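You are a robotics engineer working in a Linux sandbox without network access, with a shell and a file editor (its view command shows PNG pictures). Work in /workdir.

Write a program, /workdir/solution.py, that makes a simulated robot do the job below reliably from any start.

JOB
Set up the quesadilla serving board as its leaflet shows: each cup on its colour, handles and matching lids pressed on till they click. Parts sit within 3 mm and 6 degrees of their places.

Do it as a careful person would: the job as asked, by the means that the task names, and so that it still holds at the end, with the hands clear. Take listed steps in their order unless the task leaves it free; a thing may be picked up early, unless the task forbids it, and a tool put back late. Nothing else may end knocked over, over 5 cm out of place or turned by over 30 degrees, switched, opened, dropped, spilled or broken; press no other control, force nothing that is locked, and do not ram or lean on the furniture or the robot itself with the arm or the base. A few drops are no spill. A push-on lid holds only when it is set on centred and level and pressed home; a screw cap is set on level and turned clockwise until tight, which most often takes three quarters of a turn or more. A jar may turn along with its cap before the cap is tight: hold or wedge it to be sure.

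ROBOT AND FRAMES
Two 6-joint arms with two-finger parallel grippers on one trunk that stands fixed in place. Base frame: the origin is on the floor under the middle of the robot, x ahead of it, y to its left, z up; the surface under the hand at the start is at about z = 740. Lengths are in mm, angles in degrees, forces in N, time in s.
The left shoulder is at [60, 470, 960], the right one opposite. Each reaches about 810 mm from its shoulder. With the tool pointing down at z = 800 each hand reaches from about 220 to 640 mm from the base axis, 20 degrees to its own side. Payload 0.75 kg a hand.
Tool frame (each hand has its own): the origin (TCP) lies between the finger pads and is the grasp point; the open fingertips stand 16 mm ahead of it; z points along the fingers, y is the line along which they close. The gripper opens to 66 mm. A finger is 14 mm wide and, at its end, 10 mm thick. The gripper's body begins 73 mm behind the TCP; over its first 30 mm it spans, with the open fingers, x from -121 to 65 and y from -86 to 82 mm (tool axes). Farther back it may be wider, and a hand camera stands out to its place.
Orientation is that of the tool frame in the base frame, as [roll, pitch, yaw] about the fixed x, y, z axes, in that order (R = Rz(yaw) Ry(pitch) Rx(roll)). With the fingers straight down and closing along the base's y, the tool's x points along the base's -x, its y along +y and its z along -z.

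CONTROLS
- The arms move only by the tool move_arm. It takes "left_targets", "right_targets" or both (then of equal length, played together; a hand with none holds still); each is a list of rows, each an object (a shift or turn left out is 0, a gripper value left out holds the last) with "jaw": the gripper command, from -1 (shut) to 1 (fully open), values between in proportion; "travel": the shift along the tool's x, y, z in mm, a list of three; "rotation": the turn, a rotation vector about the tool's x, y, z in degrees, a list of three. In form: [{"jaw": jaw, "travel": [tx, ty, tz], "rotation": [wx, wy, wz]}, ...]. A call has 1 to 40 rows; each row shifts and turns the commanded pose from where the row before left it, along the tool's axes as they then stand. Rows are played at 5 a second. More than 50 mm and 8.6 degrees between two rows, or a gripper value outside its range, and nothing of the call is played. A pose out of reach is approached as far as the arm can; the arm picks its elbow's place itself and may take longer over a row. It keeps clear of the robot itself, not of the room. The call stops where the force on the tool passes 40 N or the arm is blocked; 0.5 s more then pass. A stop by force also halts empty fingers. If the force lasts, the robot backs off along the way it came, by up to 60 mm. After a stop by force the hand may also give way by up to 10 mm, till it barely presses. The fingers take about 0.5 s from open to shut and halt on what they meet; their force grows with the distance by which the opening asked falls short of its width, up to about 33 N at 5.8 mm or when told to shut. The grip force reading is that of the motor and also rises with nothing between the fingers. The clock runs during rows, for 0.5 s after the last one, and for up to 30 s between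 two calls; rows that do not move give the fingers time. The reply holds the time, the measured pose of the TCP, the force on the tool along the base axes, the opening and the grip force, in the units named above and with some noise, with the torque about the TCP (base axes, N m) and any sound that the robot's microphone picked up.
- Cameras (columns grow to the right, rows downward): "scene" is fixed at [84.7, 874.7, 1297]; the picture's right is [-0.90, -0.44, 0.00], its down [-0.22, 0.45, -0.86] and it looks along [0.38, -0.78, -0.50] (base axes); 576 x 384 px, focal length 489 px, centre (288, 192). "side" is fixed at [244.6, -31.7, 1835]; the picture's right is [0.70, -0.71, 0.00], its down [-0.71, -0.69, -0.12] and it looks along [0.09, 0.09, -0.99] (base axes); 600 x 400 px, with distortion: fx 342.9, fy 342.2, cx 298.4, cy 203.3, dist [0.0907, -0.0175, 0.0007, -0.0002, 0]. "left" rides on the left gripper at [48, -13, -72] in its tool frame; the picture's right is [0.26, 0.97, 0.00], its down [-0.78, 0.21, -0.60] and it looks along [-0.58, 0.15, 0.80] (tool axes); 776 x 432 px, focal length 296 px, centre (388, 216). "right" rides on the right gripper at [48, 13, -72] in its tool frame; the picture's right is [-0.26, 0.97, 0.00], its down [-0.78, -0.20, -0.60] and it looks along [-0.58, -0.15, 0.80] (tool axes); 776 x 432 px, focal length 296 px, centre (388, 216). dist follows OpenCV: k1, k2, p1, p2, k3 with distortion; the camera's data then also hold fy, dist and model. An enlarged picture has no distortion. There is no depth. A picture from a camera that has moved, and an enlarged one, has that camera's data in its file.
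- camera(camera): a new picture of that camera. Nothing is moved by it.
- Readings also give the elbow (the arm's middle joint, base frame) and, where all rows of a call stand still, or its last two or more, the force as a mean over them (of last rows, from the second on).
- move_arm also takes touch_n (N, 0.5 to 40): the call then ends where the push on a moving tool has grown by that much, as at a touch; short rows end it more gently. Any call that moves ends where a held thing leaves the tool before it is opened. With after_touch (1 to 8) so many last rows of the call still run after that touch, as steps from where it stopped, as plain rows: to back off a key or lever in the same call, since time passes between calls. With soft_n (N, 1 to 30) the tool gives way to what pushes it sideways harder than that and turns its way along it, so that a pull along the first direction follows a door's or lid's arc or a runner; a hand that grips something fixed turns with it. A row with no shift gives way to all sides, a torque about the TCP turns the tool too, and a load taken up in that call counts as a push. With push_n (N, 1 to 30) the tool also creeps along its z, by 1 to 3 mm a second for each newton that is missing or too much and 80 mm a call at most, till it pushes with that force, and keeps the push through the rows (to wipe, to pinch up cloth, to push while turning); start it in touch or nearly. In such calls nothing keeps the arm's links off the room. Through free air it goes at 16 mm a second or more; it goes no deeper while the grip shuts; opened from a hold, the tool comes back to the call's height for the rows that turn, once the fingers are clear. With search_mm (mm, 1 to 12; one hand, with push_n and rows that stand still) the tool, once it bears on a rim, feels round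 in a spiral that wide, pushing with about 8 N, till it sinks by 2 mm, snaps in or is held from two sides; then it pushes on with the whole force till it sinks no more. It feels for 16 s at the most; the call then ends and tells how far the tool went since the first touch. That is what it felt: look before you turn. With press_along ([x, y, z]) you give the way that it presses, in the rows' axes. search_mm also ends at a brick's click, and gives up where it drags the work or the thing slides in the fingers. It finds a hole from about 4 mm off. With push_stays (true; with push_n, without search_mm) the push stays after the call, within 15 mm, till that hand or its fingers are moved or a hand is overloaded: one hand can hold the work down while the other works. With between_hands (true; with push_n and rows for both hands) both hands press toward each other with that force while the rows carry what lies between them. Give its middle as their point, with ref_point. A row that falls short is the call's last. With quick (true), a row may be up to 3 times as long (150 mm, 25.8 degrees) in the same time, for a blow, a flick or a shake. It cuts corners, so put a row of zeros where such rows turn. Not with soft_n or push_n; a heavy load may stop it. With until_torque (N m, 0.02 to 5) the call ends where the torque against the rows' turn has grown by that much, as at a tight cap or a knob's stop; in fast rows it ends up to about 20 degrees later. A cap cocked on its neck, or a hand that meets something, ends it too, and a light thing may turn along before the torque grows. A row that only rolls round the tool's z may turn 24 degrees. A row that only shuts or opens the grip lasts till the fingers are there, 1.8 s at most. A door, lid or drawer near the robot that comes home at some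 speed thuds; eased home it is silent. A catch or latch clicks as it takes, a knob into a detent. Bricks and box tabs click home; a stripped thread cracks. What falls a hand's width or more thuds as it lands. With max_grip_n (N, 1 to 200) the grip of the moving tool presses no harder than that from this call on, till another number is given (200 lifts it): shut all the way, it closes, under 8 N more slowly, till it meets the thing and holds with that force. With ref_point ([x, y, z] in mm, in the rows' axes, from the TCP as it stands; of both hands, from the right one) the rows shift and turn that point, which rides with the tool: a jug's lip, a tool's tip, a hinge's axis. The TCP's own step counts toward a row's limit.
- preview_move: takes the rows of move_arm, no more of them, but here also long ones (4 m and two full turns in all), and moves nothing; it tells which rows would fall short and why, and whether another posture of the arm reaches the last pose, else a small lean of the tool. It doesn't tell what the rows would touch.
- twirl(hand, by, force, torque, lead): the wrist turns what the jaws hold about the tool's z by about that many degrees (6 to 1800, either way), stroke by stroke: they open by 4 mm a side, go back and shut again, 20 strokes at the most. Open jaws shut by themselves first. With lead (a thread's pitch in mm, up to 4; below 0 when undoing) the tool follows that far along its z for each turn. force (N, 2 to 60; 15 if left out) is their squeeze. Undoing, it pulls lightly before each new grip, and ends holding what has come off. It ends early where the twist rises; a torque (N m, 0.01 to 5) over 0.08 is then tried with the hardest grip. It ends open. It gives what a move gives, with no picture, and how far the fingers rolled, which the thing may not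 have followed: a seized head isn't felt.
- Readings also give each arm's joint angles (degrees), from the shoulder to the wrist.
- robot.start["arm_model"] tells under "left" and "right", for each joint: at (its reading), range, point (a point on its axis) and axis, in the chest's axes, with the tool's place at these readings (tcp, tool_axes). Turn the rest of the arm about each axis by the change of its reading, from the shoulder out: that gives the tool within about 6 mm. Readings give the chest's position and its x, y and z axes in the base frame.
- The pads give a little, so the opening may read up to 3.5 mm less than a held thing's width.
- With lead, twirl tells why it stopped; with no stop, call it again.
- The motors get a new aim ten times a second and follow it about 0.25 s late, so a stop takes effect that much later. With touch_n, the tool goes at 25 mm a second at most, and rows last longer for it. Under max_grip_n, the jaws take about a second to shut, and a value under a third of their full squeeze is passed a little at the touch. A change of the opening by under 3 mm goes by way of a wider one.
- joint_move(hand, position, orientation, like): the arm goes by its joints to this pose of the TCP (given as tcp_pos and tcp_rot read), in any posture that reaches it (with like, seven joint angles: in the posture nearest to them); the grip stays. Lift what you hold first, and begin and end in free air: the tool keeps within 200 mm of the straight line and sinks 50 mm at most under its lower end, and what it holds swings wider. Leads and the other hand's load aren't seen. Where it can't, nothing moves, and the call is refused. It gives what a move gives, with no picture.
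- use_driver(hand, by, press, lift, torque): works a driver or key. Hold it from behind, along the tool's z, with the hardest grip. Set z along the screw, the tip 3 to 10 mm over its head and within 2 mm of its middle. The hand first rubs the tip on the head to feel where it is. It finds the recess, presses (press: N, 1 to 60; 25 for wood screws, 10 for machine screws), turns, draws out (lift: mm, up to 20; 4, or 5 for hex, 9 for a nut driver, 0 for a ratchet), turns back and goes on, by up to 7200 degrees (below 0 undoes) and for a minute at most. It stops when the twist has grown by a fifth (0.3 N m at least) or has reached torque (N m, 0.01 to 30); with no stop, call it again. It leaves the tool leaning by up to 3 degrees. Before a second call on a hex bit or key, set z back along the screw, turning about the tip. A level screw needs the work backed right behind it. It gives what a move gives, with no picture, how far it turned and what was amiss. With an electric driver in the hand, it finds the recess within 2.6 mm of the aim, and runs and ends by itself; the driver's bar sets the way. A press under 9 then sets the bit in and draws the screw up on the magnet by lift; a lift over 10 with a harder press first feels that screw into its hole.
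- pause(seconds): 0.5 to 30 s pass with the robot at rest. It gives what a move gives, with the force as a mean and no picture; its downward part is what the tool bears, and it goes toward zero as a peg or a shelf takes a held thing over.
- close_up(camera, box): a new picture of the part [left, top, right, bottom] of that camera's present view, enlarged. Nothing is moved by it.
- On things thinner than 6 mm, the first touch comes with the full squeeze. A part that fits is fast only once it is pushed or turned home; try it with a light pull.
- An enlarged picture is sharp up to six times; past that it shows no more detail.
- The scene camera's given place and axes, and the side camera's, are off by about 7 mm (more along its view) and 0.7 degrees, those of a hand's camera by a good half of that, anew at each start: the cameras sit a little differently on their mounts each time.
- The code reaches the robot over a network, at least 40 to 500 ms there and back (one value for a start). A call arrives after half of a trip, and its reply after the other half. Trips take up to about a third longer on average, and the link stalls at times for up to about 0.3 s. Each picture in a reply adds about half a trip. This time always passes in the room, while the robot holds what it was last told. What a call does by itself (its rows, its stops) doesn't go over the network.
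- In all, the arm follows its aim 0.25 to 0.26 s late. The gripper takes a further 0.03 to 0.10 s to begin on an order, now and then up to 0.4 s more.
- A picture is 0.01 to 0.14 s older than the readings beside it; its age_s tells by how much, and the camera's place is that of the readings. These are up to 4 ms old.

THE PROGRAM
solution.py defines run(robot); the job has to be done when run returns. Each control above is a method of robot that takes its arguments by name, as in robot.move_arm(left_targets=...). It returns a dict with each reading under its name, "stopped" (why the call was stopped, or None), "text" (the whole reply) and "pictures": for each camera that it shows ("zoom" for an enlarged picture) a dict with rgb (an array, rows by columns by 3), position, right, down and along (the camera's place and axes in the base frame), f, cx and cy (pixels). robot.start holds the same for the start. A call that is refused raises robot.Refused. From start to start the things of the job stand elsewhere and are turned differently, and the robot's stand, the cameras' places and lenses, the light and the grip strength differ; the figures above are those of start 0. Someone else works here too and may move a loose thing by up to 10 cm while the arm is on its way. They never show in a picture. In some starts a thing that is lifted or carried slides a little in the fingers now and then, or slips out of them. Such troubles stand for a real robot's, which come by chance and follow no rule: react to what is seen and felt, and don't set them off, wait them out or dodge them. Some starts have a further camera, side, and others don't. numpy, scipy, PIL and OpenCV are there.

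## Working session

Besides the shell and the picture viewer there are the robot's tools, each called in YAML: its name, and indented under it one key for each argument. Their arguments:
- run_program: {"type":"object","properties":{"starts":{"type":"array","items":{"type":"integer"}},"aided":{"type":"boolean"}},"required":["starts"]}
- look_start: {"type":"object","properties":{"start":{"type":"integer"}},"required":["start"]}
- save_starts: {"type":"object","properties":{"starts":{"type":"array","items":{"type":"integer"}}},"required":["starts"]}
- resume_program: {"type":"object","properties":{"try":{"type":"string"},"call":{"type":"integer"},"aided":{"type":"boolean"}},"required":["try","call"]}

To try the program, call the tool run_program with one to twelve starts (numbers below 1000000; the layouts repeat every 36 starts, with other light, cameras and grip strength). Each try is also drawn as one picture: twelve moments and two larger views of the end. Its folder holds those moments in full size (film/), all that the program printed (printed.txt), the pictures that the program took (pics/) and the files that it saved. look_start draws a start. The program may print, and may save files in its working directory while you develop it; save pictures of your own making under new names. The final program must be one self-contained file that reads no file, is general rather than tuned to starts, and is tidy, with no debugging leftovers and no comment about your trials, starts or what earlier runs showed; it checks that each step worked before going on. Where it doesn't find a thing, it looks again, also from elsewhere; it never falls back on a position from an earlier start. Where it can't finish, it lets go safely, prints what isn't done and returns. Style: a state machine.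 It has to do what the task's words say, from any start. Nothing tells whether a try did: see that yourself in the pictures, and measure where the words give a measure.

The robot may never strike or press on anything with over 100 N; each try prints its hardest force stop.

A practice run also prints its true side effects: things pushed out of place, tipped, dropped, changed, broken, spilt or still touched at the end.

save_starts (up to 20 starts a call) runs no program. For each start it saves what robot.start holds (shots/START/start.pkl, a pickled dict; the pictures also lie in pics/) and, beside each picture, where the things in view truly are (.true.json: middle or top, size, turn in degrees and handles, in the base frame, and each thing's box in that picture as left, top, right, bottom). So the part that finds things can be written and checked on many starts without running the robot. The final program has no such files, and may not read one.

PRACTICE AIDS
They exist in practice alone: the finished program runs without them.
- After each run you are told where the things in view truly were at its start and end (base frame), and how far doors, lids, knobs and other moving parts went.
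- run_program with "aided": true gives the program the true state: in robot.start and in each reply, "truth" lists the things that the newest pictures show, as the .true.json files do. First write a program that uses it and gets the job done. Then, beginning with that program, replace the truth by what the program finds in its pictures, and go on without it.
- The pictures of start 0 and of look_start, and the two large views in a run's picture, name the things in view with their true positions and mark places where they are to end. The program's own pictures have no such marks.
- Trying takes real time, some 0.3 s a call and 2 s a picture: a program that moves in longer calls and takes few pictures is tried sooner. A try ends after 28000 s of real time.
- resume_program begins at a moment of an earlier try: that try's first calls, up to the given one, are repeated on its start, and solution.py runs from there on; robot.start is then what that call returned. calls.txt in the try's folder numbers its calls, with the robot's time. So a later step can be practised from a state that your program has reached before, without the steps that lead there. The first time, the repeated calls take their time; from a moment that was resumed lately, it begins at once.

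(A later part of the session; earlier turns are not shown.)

```bash
cd /workdir; ls runs | tail -12; for d in runs/039_*; do echo $d; grep -c -i -e snap -e click $d/log.txt; grep "checked divider" $d/log.txt | wc -l; cat $d/printed.txt | tail -5; done
```

```text
038_start63
038_start64
038_start65
038_start66
039_start183
039_start194
039_start67
039_start68
039_start69
039_start70
039_start71
039_start96
runs/039_start183
5
6
287 APPROACH: the red cup is not where it was
928 928 calls 1323
runs/039_start194
5
7
930 930 calls 1375
runs/039_start67
5
5
720 720 calls 1125
runs/039_start68
5
5
478 ALIGN: the spoon seems to have moved in the fingers
536 ALIGN: the spoon seems to have moved in the fingers
775 775 calls 1119
runs/039_start69
5
5
768 768 calls 1164
runs/039_start70
5
5
503 ALIGN: the spoon seems to have moved in the fingers
696 696 calls 1070
runs/039_start71
5
5
546 INSERT: the spoon does not go down into its place
571 INSERT: the spoon does not go down into its place
643 GRASP: the hand does not get to the quesadilla
816 ALIGN: the quesadilla seems to have moved in the fingers
890 890 calls 1371
runs/039_start96
5
5
338 GRASP: the right arm did not get there: stopped in row 6 (right hand): the held thing left the tool; the commanded pose is now the measured one
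768 768 calls 1309
```

```bash
cd /workdir; for s in 183 194; do echo == $s; grep "checked divider" runs/039_start$s/log.txt | cut -c1-250; done; wc -l dev/p*.py; cat dev/build.py
```

```text
== 183
138 checked divider [-0.1 -0.4 -0.0  0.0  0.2  0.0] - 
168 checked divider [-0.2  0.4  0.6  0.0 -0.0 -0.1] ok 
199 checked divider [-0.3  0.4 -0.0 -0.0 -0.5 -0.3] ok 
226 checked divider [-0.4  0.5 -0.2 -0.0 -0.6 -0.2] ok 
253 checked divider [-0.3 -0.4 -0.2  0.0  0.0  0.2] ok 
282 checked divider [-0.1 -0.6 -0.4 -0.0  0.2  0.1] ok 
== 194
146 checked divider [-0.7 -0.0  0.2  0.0 -0.7 -1.3] - 
180 checked divider [-0.4 -0.1 -0.2 -0.0  0.1  0.3] ok 
210 checked divider [-0.6  0.1  0.1 -0.0 -0.7 -0.3] - 
240 checked divider [-0.7 -0.3  0.3 -0.0 -0.2 -0.1] ok 
271 checked divider [-0.6  0.3  0.2 -0.0 -0.8 -0.4] ok 
299 checked divider [-0.1  0.3  0.2 -0.0 -0.3 -0.3] ok 
327 checked divider [-0.6 -0.3  0.1  0.0 -0.1  0.3] ok 
   467 dev/p1_geom.py
   169 dev/p2_shapes.py
   303 dev/p3_seeing.py
   243 dev/p4_arm.py
   200 dev/p5_plan.py
   182 dev/p6_world.py
   707 dev/p7_job.py
  2271 total
import glob,sys
src=''.join(open(f).read() for f in sorted(glob.glob('/workdir/dev/p[0-9]_*.py')))
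open('/workdir/dev/sol.py','w').write(src)
if len(sys.argv)>1:
    foot='' if sys.argv[1]=='final' else '\n\nimport sys; sys.path.insert(0,"/workdir/dev")\n'+open('/workdir/dev/'+sys.argv[1]).read()
    open('/workdir/solution.py','w').write(src+foot)
print(len(src.splitlines()),'lines')
```

```bash
cd /workdir/dev; cat p7_job.py
```

```text
# ---------------------------------------------------------------- the job

State = enum.Enum("State", "CALIBRATE SURVEY CHOOSE SEARCH APPROACH GRASP PASS_ON SHOW ALIGN INSERT STRAIGHTEN "
                           "RELEASE SQUARE WITHDRAW CHECK RECOVER SET_ASIDE INSPECT FINISH DONE")
TRIES, MISSES, SEARCHES, SETBACKS = 12, 3, 2, 80
CALIBRATION_SIGHTS = ((230, -50, 5), (220, 0, 35), (200, 100, 15), (210, 45, 28), (190, 10, 12))
SURVEY_SIGHTS = ((620, 70, 0), (640, 270, 0), (480, 290, 0), (330, 270, 0), (430, 250, 90))


class Job:
    """The state machine. Each state is a method that returns the next state."""

    def __init__(self, robot):
        self.robot, self.world = robot, World()
        self.arms = {hand: Arm(robot, hand) for hand in HANDS}
        self.arm = self.arms["right"]
        self.seats = [Seat(kind, local, self.world.board, kind.depth, n)
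                      for n, step in enumerate(LEAFLET_STEPS) for kind, local in step]
        self.pictures, self.hints, self.unchecked, self.loosened = [], [], [], set()
        self.goal = self.seat = self.origin = self.part = self.carry = self.aim = self.witness = self.lay = None
        self.calibrated = self.touched = False
        self.setbacks = self.inspections = self.shows = self.misses = 0
        self.failed = None

    def run(self):
        state = State.CALIBRATE
        while state is not State.DONE:
            try:
                state = self.step(state)
            except Exception as trouble:
                print(f"{state.name}: {trouble}")
                self.setbacks, self.failed = self.setbacks + 1, state
                state = State.DONE if state is State.FINISH else State.RECOVER if self.setbacks < SETBACKS else State.FINISH

    def step(self, state):
        return getattr(self, state.name.lower())()

    # ---- looking

    def use(self, hand):
        """Makes room for one arm by parking the other."""
        if self.arm.hand != hand:
            try:
                self.arm.travel(parked(self.arm.hand))
            finally:
                self.switch()
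        return self.arm

    def switch(self):
        """Goes on with the other arm, and leaves this one where it is."""
        other = self.arms[OTHER[self.arm.hand]]
        other.take({**self.arm.reply, "text": ""})
        other.lose_command()
        self.arm = other

    def peer(self, point, distance, yaw=0.0, lean=0.0):
        """A view of a point from the hand in use, if it can reach a place for that."""
        arm = self.arm
        T = peering(arm.hand, point, distance, yaw, lean)
        if T is None:
            return None
        arm.travel(T, None if arm.load else WIDE_OPEN)
        view = arm.look()
        view.blockers += [(arm.load.kind.shape, arm.load.T)] if arm.load else []
        return view

    def lose(self, thing):
        """Gives up what is known of a thing's place, and looks there first."""
        self.hints.insert(0, thing.T[:3, 3])
        if thing is self.world.board:
            self.world.board_yaw = yaw_of(thing.T)
        seats = [Seat(thing.kind, thing.local, thing.carrier)]
        if thing is self.arm.load:
            seats = [self.origin, self.seat] + [seat for seat in self.seats if seat.kind is thing.kind and not seat.kind.clicks]
        thing.haunts = [seat for seat in seats if seat.carrier]
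        thing.dropped, thing.fallen = thing is self.arm.load or thing.fallen, False
        thing.carrier = thing.local = None

    def refit(self, thing, views, shifted, turned):
        """Corrects the pose of a thing on the table by some views, or finds that it has gone."""
        fitting = self.world.fit_fallen if thing.fallen else self.world.fit_standing
        fit = fitting(views, thing, thing.T, shifted, turned)
        if fit.support < FOUND + 0.1:
            wide = fitting(views, thing, thing.T, shifted + 5, turned + 3)
            fit = wide if wide.support > max(fit.support + 0.12, FOUND + 0.05) else fit
        allowance = 0.06 if thing is self.world.board or thing.fallen else 0.13 * (thing.kind.name == "cup")
        allowance -= 0.15 * (fit.share < 0.15 and apart(fit.T, thing.T) > 6)
        if fit.support > FOUND - allowance - 0.03 * min(self.world.doubts(thing.kind, thing.T), 3):
            thing.put(fit.T)
        elif fit.seen > 30 or shifted > 2 and not self.arm.load:
            self.world.mistaken.append((thing.kind, thing.T))
            self.lose(thing)
            raise Trouble(f"the {thing.kind.title} is not where it was")

    def fit_load(self, views, slide, pivot=0.0):
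        """How the held part sits between the fingers, if it may have slid by about so much and pivoted.
        A spoon may also have spun on its stem, which doesn't matter till it stands."""
        part, pads = self.arm.load, views[0].tool @ PADS
        T = pads @ turn(1, pivot) @ inv(PADS) @ clamped(self.carry.held, inv(part.local))
        rock = 0.8 if part.kind.round else 0.5
        spread = about(pads, T, [slide, 0.4, slide, rock, 1.4 * slide, rock])
        spread[5] *= not part.kind.round
        if part.kind is not SPOON:
            return self.world.fit(views, part, T, spread)
        fit = self.world.fit(views, part, T, np.c_[spread, (0, 0, 0, 0, 0, 6)])
        fit.T = fit.T @ turn(2, -offset(T, fit.T)[5])
        return fit

    def refit_load(self, view):
        """Corrects the held part's pose. Only of a handle or a divider can one view tell how it has slid."""
        part = self.arm.load
        if part.kind is QUESADILLA:
            if likeness(self.witness, view, self.witness.tool @ part.local) < 0.95 - 0.12 * self.shows:
                raise Trouble("the quesadilla seems to have moved in the fingers")
            return
        near, far = self.fit_load([view], 1.0), self.fit_load([view], 5.0)
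        vague = part.kind not in (HANDLE, DIVIDER)
        fit = far if far.support > max(near.support + 0.1 + 0.15 * vague * self.shows, 0.5) else near
        if vague and moved(part.kind.shape, near.T, fit.T) > 2 or fit.support < 0.4 - 0.15 * self.shows:
            raise Trouble(f"the {part.kind.title} seems to have moved in the fingers")
        if fit.support > 0.35:
            part.put(fit.T, self.arm)

    # ---- finding the things

    def calibrate(self):
        """Finds the board and, by views of it from many sides, where each hand truly is."""
        self.pictures, sightings, board = [], [], None
        for hand in HANDS:
            arm, side = self.use(hand), SIDE[hand]
            first = (400, (40, 160, -80)[self.setbacks % 3], BOARD_Z) if board is None else board[:3, 3]
            for yaw in (45, -20, 90):
                if self.peer(first, 320, yaw * side, 14) and arm.calibration.fit_mount(arm.picture, round(arm.opening)):
                    break
            board = self.sight_board(arm.calibration.view(arm.picture, fingers(round(arm.opening))), board, sightings)
            for x, y, yaw in SURVEY_SIGHTS:
                point = (x, board[1, 3] + y * side - 40 * (side < 0), TABLE_Z)
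                if self.peer(point, 300, yaw * side - heading(hand, point), 8 * (x > 600)):
                    self.pictures.append((arm, arm.picture))
        self.world.board.put(board)
        self.calibrated = True
        return State.SURVEY

    def sight_board(self, view, board, sightings):
        """Adds the sightings of the arm in use, beginning with the given view; returns the board's pose."""
        arm, count, misses = self.arm, 0, 0
        for sight in (None,) + CALIBRATION_SIGHTS:
            view = self.peer(board[:3, 3], sight[0], sight[1] * SIDE[arm.hand], sight[2]) if sight else view
            if view:
                self.pictures.append((arm, arm.picture))
                fit = fit_board(view, board, 0.4) if count else spot_board(view, [] if board is None else [board])
                board = board if sightings else fit.T
                if fit.support < 0.6:
                    misses += 1
                else:
                    sightings.append(Sighting(arm.calibration, view, fit))
                    board, misfit = calibrate([each.calibration for each in self.arms.values()], sightings, board)
                    count += 1
            if misses > 1 or count and misfit.max() > 3:
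                raise Trouble("the views of the board do not agree")
        if count < 3:
            raise Trouble(f"the {arm.hand} hand sees too little of the board")
        return board

    def survey(self):
        """Finds the parts in the pictures taken so far."""
        views = [arm.calibration.view(picture, fingers(round(WIDE_OPEN))) for arm, picture in self.pictures]
        self.hints = self.world.survey(views)
        return State.CHOOSE

    def search(self):
        """Looks for the missing things at the next likely place."""
        x, y = self.hints.pop(0)[:2]
        if not self.arm.load and y * SIDE[self.arm.hand] < (-110 if x < 520 else -30):
            self.use("left" if y > 0 else "right")
        sights = ((330, -50, 10), (330, 50, 10))
        if any(thing.dropped for thing in self.world.missing()):
            sights = ((310, -80, 28), (310, -20, 0), (290, 0, 32), (310, 80, 28))
        views = [self.peer((x, y, TABLE_Z), *sight) for sight in sights]
        views = [view for view in views if view]
        if views:
            self.world.find(views, Plan(max(x - 260, 200), min(x + 260, 780), y - 260, y + 260, 3.0), 0.46)
        return State.CHOOSE

    def comb(self, seats):
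        """Plans a search of the whole table for what some seats lack, unless that has been done often enough."""
        for seat in seats:
            seat.searches += 1
        if seats[0].searches <= SEARCHES:
            places = [np.array([x, y]) for x in (370, 600) for y in range(-540, 541, 180)]
            self.world.mistaken = []
            for part in self.world.parts:
                part.dropped |= seats[0].searches == SEARCHES and part.local is None
            self.hints = sorted(places, key=lambda place: (place[1] * SIDE[self.arm.hand] < 0, abs(place[1])))
        return State.CHOOSE

    # ---- deciding

    def choose(self):
        """Decides which part goes where next, and by which hand."""
        world = self.world
        if not world.missing():
            self.hints = []
        if self.hints:
            return State.SEARCH
        if self.arm.load:
            return self.go_on_with_load()
        self.note_pops()
        if self.unchecked and world.board.located:
            return State.CHECK
        due = self.due()
        if not due:
            return State.INSPECT
        seated = [seat.part for seat in self.seats]
        loose = [part for part in world.things(*seated) if any(part.kind is seat.kind for seat in due)]
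        ready = [seat for seat in due if any(part.kind is seat.kind for part in loose)]
        if not ready or not world.board.located:
            return self.comb(due)
        for goal in sorted(ready, key=lambda seat: self.urgency(seat, loose), reverse=True):
            self.goal = goal
            if self.plan([part for part in loose if part.kind is goal.kind]):
                return State.APPROACH
        for seat in ready:
            seat.tries += 3
        for part in loose:
            self.lose(part)
        raise Trouble(f"no way found to bring a {goal.kind.title} to its place")

    def due(self):
        """The seats that are still to be filled in the present step of the leaflet."""
        empty = [seat for seat in self.seats if not seat.part and self.is_open(seat)]
        return [seat for seat in empty if seat.step == empty[0].step]

    def urgency(self, seat, loose):
        """A seat comes first if a part sits badly in it, then if its part has fallen, then the farther it is."""
        gaps = [apart(seat.T, part.T) for part in loose]
        return seat.tries > 0 and min(gaps) < 12, any(part.fallen and part.kind is seat.kind for part in loose), sum(gaps)

    def plan(self, loose):
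        """Plans how to bring one of the loose parts to the goal; tells whether there is a way."""
        world, goal = self.world, self.goal
        loose = [part for part in loose if apart(part.T, goal.T) < 12] or loose
        groups = [[part] for part in loose if part.fallen] + [[part for part in loose if not part.fallen]]
        for parts, leeway in itertools.product(filter(None, groups), LEEWAYS):
            if self.plan_taking(parts, leeway) or self.plan_clearing(parts, leeway):
                return True
        return False

    def plan_taking(self, parts, leeway, *left_out):
        sources = {part: Source(Room(self.world.things(part, *left_out), *leeway), part) for part in parts}
        self.part, self.carry, self.seat = plan_move(sources, self.goal, self.stops(self.goal))
        if not self.part and parts[0].fallen:
            self.carry = plan_rescue(sources[parts[0]].room, parts[0])
            self.part, self.seat = self.carry.hand and parts[0], self.goal
        return bool(self.part)

    def plan_clearing(self, parts, leeway):
        """Plans to take away another loose part that is in the way of one of these."""
        others = [other for other in self.world.things(*parts) if other.kind.width and not other.carrier and not other.fallen]
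        for part, other in sorted(itertools.product(parts, others), key=lambda pair: apart(pair[0].T, pair[1].T)):
            if apart(part.T, other.T) < 170 and self.plan_taking([part], leeway, other):
                goal = next(seat for seat in self.seats if seat.kind is other.kind and not seat.part)
                stops = [stop for stop in self.stops(goal) if not stop.carrier and apart(stop.T, part.T) > 200]
                sources = {other: Source(Room(self.world.things(other), *leeway), other)}
                self.part, self.carry, self.seat = plan_move(sources, goal, stops, goal.step > self.goal.step)
                if self.part:
                    self.goal.tries, self.goal = self.goal.tries + 1, goal
                    return True
        return False

    def note_pops(self):
        """A pop means that a pressed part near the hand may have come loose: it is to be pressed again."""
        for place in [place for sound, place in self.arm.sounds if sound == "pop"]:
            for seat in self.seats:
                if seat.kind.clicks and seat.part and seat.part.located and apart(seat.T, place) < 100:
                    self.loosened.add(seat.part)
                    seat.part, seat.tries = None, seat.tries + 1
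        self.arm.sounds = []

    def cup_under(self, seat):
        return next(other for other in self.seats if other.kind is CUPS[seat.kind.colour]).part

    def is_open(self, seat):
        """Whether a seat can be filled and has not been given up."""
        return seat.tries < TRIES and seat.searches <= SEARCHES and (seat.kind.name != "lid" or self.cup_under(seat))

    def stops(self, goal):
        """Free places where a part can be put down on its way to the goal."""
        kind, board, rack = goal.kind, self.world.board, self.world.rack
< truncated lines 292-391 >
... if grip.cost == np.inf:
            raise Trouble(f"no way found to pass the {part.kind.title} to the other hand")
        giver.travel(place @ inv(part.local))
        fit = self.fit_load([giver.look()], 2.5)
        if fit.support > FOUND:
            part.put(fit.T, giver)
        self.switch()
        taker = self.arm
        try:
            self.take_over(giver, part, grip)
            self.switch()
        finally:
            self.arm.set_jaws(min(self.arm.opening + 20, WIDE_OPEN))
            self.arm.move(self.arm.tool @ shift(z=-70), 8, learn=False)
            self.use((taker if taker.load else giver).hand)
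        return State.SHOW

    def take_over(self, giver, part, grip):
        """Grips a part that the other hand holds out, going by the sight of it and of that hand's fingers."""
        arm, T = self.arm, part.T
        both = Group([(part.kind.whole, np.eye(4)), (fingers(round(giver.opening), True), inv(part.local))])
        arm.travel(T @ grip.pose @ shift(z=-110), WIDE_OPEN)
        for back, sigma in ((75, 5.0), (40, 2.0)):
            arm.move(T @ grip.pose @ shift(z=-back), 10, rest=2)
            fit = track([arm.look()], both, T, about(T @ grip.pose @ PADS, T, [sigma] * 3 + [0.6 * sigma] * 3))
            if fit.support < 0.35:
                raise Trouble(f"the {arm.hand} hand does not see the {part.kind.title} that is held out to it")
            T = fit.T
        arm.move(T @ grip.pose @ shift(z=-20), 5, jaws=grip.opening, rest=2, max_grip_n=200)
        for back in (8, 0, 0):
            arm.move(T @ grip.pose @ shift(z=-back), 4)
        if not arm.clasp(part.kind.width, part.kind.squeeze):
            raise Trouble(f"the fingers missed the {part.kind.title}")
        self.carry = Carry(grip.cost, arm.hand, 0, grip, grip.pose)
        giver.load, arm.load, part.carrier, part.local = None, part, arm, clamped(grip.pose, inv(T) @ arm.tool)

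    def show(self):
        """Has the other hand look at the held part from the side and against the wall, to tell how it sits in the fingers."""
        arm, part = self.arm, self.arm.load
        side, hand_shape = SIDE[arm.hand], fingers(round(arm.opening), True)
        place = shift(420, 90 * side, CLEAR_Z + 35)
        poses = [place @ turn(2, yaw) @ inv(part.local) for yaw in range(0, 360, 10)]
        arm.travel(min(poses, key=lambda T: strain(arm.hand, T) - 20 * abs(T[1, 1])))
        own, point = arm.look(), apply(part.T, (0, 0, part.kind.height / 2))
        self.shows, self.witness = self.shows + 1, own
        self.switch()
        try:
            view = self.peer(point, 280, 90 * side - heading(self.arm.hand, point), 90)
            arm.take({**self.arm.reply, "text": ""})
            tool = arm.tool
        finally:
            self.use(arm.hand)
        if view:
            fit = track([view], hand_shape, tool, [2.5, 1, 2.5, 0.3, 0.5, 0.3])
            view.frame = own.tool @ inv(fit.T if fit.support > FOUND else tool) @ view.frame
            view.blockers.append((fingers(round(arm.opening)), own.tool))
            fits = {pivot: self.fit_load([own, view], 4.0, pivot) for pivot in (0, -15, 15, -30, 30)}
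            fit = fits[max(fits, key=lambda pivot: fits[pivot].support - 0.002 * abs(pivot))]
            if fit.support > 0.35:
                part.local = inv(own.tool) @ fit.T
        return State.CHOOSE

    # ---- placing it

    def target(self):
        """The pose that the part is to have."""
        T = self.seat.T @ self.aim
        if self.seat is self.goal and self.seat.kind.name == "lid":
            T[:2, 3] = self.cup_under(self.seat).T[:2, 3]
        return T

    def above(self, height):
        """The tool's pose that holds the part so high over its place."""
        return shift(z=height) @ self.target() @ inv(self.arm.load.local)

    def height(self):
        return self.arm.load.T[2, 3] - self.target()[2, 3]

    def sight(self, shifted, turned):
        """Measures the held part and its place in one picture."""
        arm, world = self.arm, self.world
        if not arm.holds():
            raise Trouble(f"the {arm.load.kind.title} has left the fingers")
        view = arm.look()
        self.refit_load(view)
        if self.seat.carrier:
            self.refit(self.seat.carrier, [view], shifted, turned)
        if self.seat is self.goal and self.seat.kind.name == "lid":
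            cup = self.cup_under(self.seat)
            fit = world.fit([view], cup, cup.T, [0.7, 0.7, 0, 0, 0, 0])
            if fit.support > FOUND and fit.seen > 15:
                cup.put(fit.T, world.board)

    def align(self):
        """Carries the part over its place and brings it in line with it."""
        arm, depth = self.arm, self.seat.depth
        top = max(thing.corners[:, 2].max() for thing in self.world.things(arm.load))
        arm.travel(self.above(max(top + 8 - self.target()[2, 3], depth + 26)))
        self.sight(3, 2)
        arm.move(self.above(depth + 11), 8)
        self.sight(1, 0.6)
        if self.height() > depth + 22:
            raise Trouble(f"something holds up the {arm.load.kind.title}")
        arm.move(self.above(depth + 6), 3)
        return State.INSERT

    def insert(self):
        """Lowers the part into its place and, if it is of that sort, presses it home."""
        kind = self.seat.kind
        if self.seat is self.goal and kind.clicks:
            self.press_on()
        elif self.seat.depth and kind is not QUESADILLA:
            self.push_in()
        else:
            self.set_down()
        T, reach = self.arm.load.T, 9 if kind is SPOON else 6
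        down = -9 < self.height() < 4 and apart(T, self.target()) < reach and lean_of(T) < 9
        if not (self.arm.clicked() or down and self.arm.holds()):
            raise Trouble(f"the {kind.title} does not go down into its place")
        if kind is SPOON and self.seat.depth:
            aside = (self.target() - T) @ (0, 0, SPOON.grip_z, 1)
            self.arm.settle(shift(*aside[:2]) @ self.arm.tool, 1.3)
        return State.RELEASE

    def enter(self):
        """Lowers the part till it is just in its seat, or rests lightly on the rim."""
        self.arm.settle(self.above(self.seat.depth + 3), 1.0)
        if not self.arm.clicked():
            self.arm.move(self.above(self.seat.depth - 3.5), 1.5, learn=False)

    def feel(self, force):
        return self.arm.press(force, search_mm=3 + min(self.goal.tries, 4) / 2)

    def push_in(self):
        """If the hand has sunk only after feeling round, a picture has to show that the part went down with it."""
        self.enter()
        self.arm.press(3)
        if self.height() > 4:
            self.feel(7)
            if self.seat.kind is not SPOON and self.height() < 4:
                self.sight(1, 0.6)

    def press_on(self):
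        arm = self.arm
        self.enter()
        clicked = arm.clicked() or self.feel(14)
        if not clicked and self.height() < 3 and apart(arm.load.T, self.target()) < 3:
            clicked = arm.press(22)
        if not clicked:
            raise Trouble(f"the {self.seat.kind.title} did not click")

    def set_down(self):
        arm, depth = self.arm, self.seat.depth
        if depth:
            arm.settle(self.above(depth + 3), 1.3)
        arm.move(self.above(4), 3)
        if depth:
            self.sight(0.7, 0.4)
        arm.settle(self.above(1), 0.9)
        if self.height() > 3.5 and apart(arm.load.T, self.target()) < 3:
            arm.press(3)
        if self.height() > 3.5 and apart(arm.load.T, self.target()) < 3:
            self.feel(6)

    def straighten(self):
        """Sets a spoon upright that leans in its hole, without taking it out."""
        self.aim = np.eye(4)
        self.arm.settle(self.above(0), 1.0)
        return State.RELEASE

    def release(self):
        arm, part, seat = self.arm, self.arm.load, self.seat
        if part in self.loosened:
            self.loosened.remove(part)
            arm.sounds = []
        arm.set_jaws(letting_go(part.kind, None).opening)
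        part.put(self.target(), seat.carrier)
        self.touched = True
        arm.load, self.unchecked = None, [(part, seat)] if seat.carrier is self.world.board else []
        if seat is self.goal and part.kind.clicks:
            seat.part = part
        return State.SQUARE if part.kind is SPOON and seat is self.goal else State.WITHDRAW

    def square(self):
        """Pinches a standing spoon's dish for a moment, which turns it the right way."""
        arm, T = self.arm, self.target() @ shift(z=DISH_Z - SPOON.grip_z) @ self.carry.held
        arm.lift(DISH_Z - SPOON.grip_z + 8)
        arm.settle(T, 1.3)
        arm.set_jaws(0, max_grip_n=10)
        arm.set_jaws(letting_go(SPOON, None).opening)
        return State.WITHDRAW

    def withdraw(self):
        arm, T = self.arm, self.arm.tool
        arm.lift(32)
        arm.move(looking(arm.hand, self.seat.kind, T, False), 15, jaws=WIDE_OPEN, rest=2, learn=False)
        return State.CHOOSE

    # ---- checking

    def check(self):
        """Looks whether parts of one sort have stayed where they were put."""
        kind = self.unchecked[0][0].kind
        checked = [(part, seat) for part, seat in self.unchecked if part.kind is kind]
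        views = self.views_of([part for part, _ in checked])
        self.unchecked = [pair for pair in self.unchecked if pair not in checked]
        for part, seat in checked:
            seen = self.measure(views, part)
            if kind.clicks and seat.part:
                continue
            if seat.step is not None and (seat is self.goal or seat.part):
                seat.part = part if seen and self.is_in_place(part, seat) else None
                seat.tries += not seat.part
            if not seen:
                print(f"A {kind.title} has not stayed where it was put.")
                self.lose(part)
        return State.CHOOSE

    def views_of(self, parts):
        """Views of parts on the board, each brought in line with the board. Only a slanted one shows a divider's height."""
        board, kind, views = self.world.board, parts[0].kind, []
        point = np.mean([apply(part.T, (0, 0, kind.height / 2)) for part in parts], 0)
        near = len(parts) == 1 and norm(self.arm.tool[:3, 3] - point) < 140
        if not near and point[1] * SIDE[self.arm.hand] < -120:
            self.use("left" if point[1] > 0 else "right")
        across = (yaw_of(board.T) - heading(self.arm.hand, point) + 90) % 180 - 90
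        closely = {DIVIDER: [None, (190, across, 25)], SPOON: [None, (170, across)], QUESADILLA: [(170, across), (210, 0)]}
        for sight in closely.get(kind, [None]) if near else [(220, across), (270, 0)]:
            view = self.peer(point, *sight) if sight else self.arm.look()
            if view:
                self.refit(board, [view], 2, 1)
                views.append((view, inv(board.T) @ view.frame))
        for view, frame in views:
            view.frame = board.T @ frame
        return [view for view, _ in views]

    def measure(self, views, part):
        """Corrects the pose of a part on the board; tells whether it is there, as far as the views show."""
        fit, wide = (self.world.fit(views, part, part.T, scale * np.array(PLAY[part.kind.name])) for scale in (1, 3))
        fit = wide if wide.support > fit.support + 0.12 else fit
        if fit.seen < 10:
            return True
        if fit.support > FOUND:
            part.put(fit.T, self.world.board)
        return fit.support > 0.35

    def is_in_place(self, part, seat):
        """Whether a part is within its bounds; one with much play has to be well within them at first."""
        kind = part.kind
        bound = 2.9 if kind is not QUESADILLA or seat.tries > 3 else 2.3 if seat.part else 2.0
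        points = [(0, 0, 0), (0, 0, kind.height / 2)]
        away = np.linalg.norm(apply(part.local, points) - apply(seat.local, points), axis=1).max()
        turned = min(norm(offset(seat.local @ turn(2, yaw), part.local)[3:]) for yaw in kind.turns)
        return away < bound + kind.round and (lean_of(part.local) if kind.round else turned) < 2 * bound

    def recover(self):
        """After a setback: gets the hand clear, and notes a part that it has lost."""
        arm, part = self.arm, self.arm.load
        if self.goal:
            self.goal.tries += 1
        arm.play([{}] * 2)
        if part and part.kind.clicks and arm.clicked():
            return State.RELEASE
        if part and not arm.holds():
            self.lose(part)
            arm.load = None
        if not arm.load and arm.opening < WIDE_OPEN - 8:
            arm.set_jaws(arm.opening + 8)
        arm.anchored = False
        if arm.tool[2, 3] < CLEAR_Z + 20:
            arm.lift(40)
        if arm.load and self.failed in (State.ALIGN, State.INSERT):
            self.misses += 1
            return State.SHOW
        return State.CHOOSE if self.calibrated else State.CALIBRATE

    def set_aside(self):
        """Puts the held part on a free spot of the table: upright, or else as it lay."""
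        arm, part = self.arm, self.arm.load
        room, rest = Room(self.world.things(part), *LEEWAYS[-1]), pose(self.lay[:3, :3] if self.carry.lean is None else None)
        rest = shift(z=-apply(rest, part.kind.shape.corners)[:, 2].min()) @ rest @ inv(part.local)
        poses = [spot @ turn(2, yaw) @ rest for spot in self.world.clearings(part.kind) for yaw in part.kind.turns]
        arm.travel(shift(z=12) @ min(poses, key=lambda T: strain(arm.hand, T) + room.crowding(T, WIDE_OPEN)))
        arm.press(3)
        arm.set_jaws(arm.opening + 12)
        self.lose(part)
        arm.load = None
        arm.lift(60)
        return State.CHOOSE

    def inspect(self):
        """Has the parts that stand loosely looked at once more, since placing one may have moved another.
        Before that, seats that were given up get another chance, since what was in their way may have gone."""
        self.inspections += 1
        given_up = [seat for seat in self.seats if not seat.part and seat.tries >= TRIES]
        if given_up and self.inspections == 1:
            for seat in given_up:
                seat.tries = TRIES // 2
            return State.CHOOSE
        if self.touched and self.inspections < 5:
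            self.unchecked = [(seat.part, seat) for seat in self.seats if seat.part and seat.kind in (SPOON, QUESADILLA)]
        self.touched = False
        return State.CHOOSE if self.unchecked and self.world.board.located else State.FINISH

    def finish(self):
        """Puts down what is still held, takes the hands away and tells what isn't done."""
        for seat in self.seats:
            if not seat.part:
                print(f"Not done: a {seat.kind.title} is not in its place.")
        if self.arm.load:
            self.set_aside()
        self.arm.travel(parked(self.arm.hand))
        return State.DONE


def run(robot):
    Job(robot).run()
```

```bash
cd /workdir/dev && python build.py final && cd /workdir && python -c "import ast;ast.parse(open('solution.py').read())" && tail -3 solution.py && grep -n -i -e "open(" -e "pickle" -e "truth" -e "import " solution.py; cp solution.py /tmp/solution_final_0627.py
```

```text
2271 lines

def run(robot):
    Job(robot).run()
7:import collections
8:import enum
9:import functools
10:import itertools
11:import re
13:import cv2
14:import numpy as np
15:from scipy.optimize import least_squares
16:from scipy.spatial import ConvexHull
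17:from scipy.spatial.transform import Rotation
1797:        empty = [seat for seat in self.seats if not seat.part and self.is_open(seat)]
1849:    def is_open(self, seat):
```

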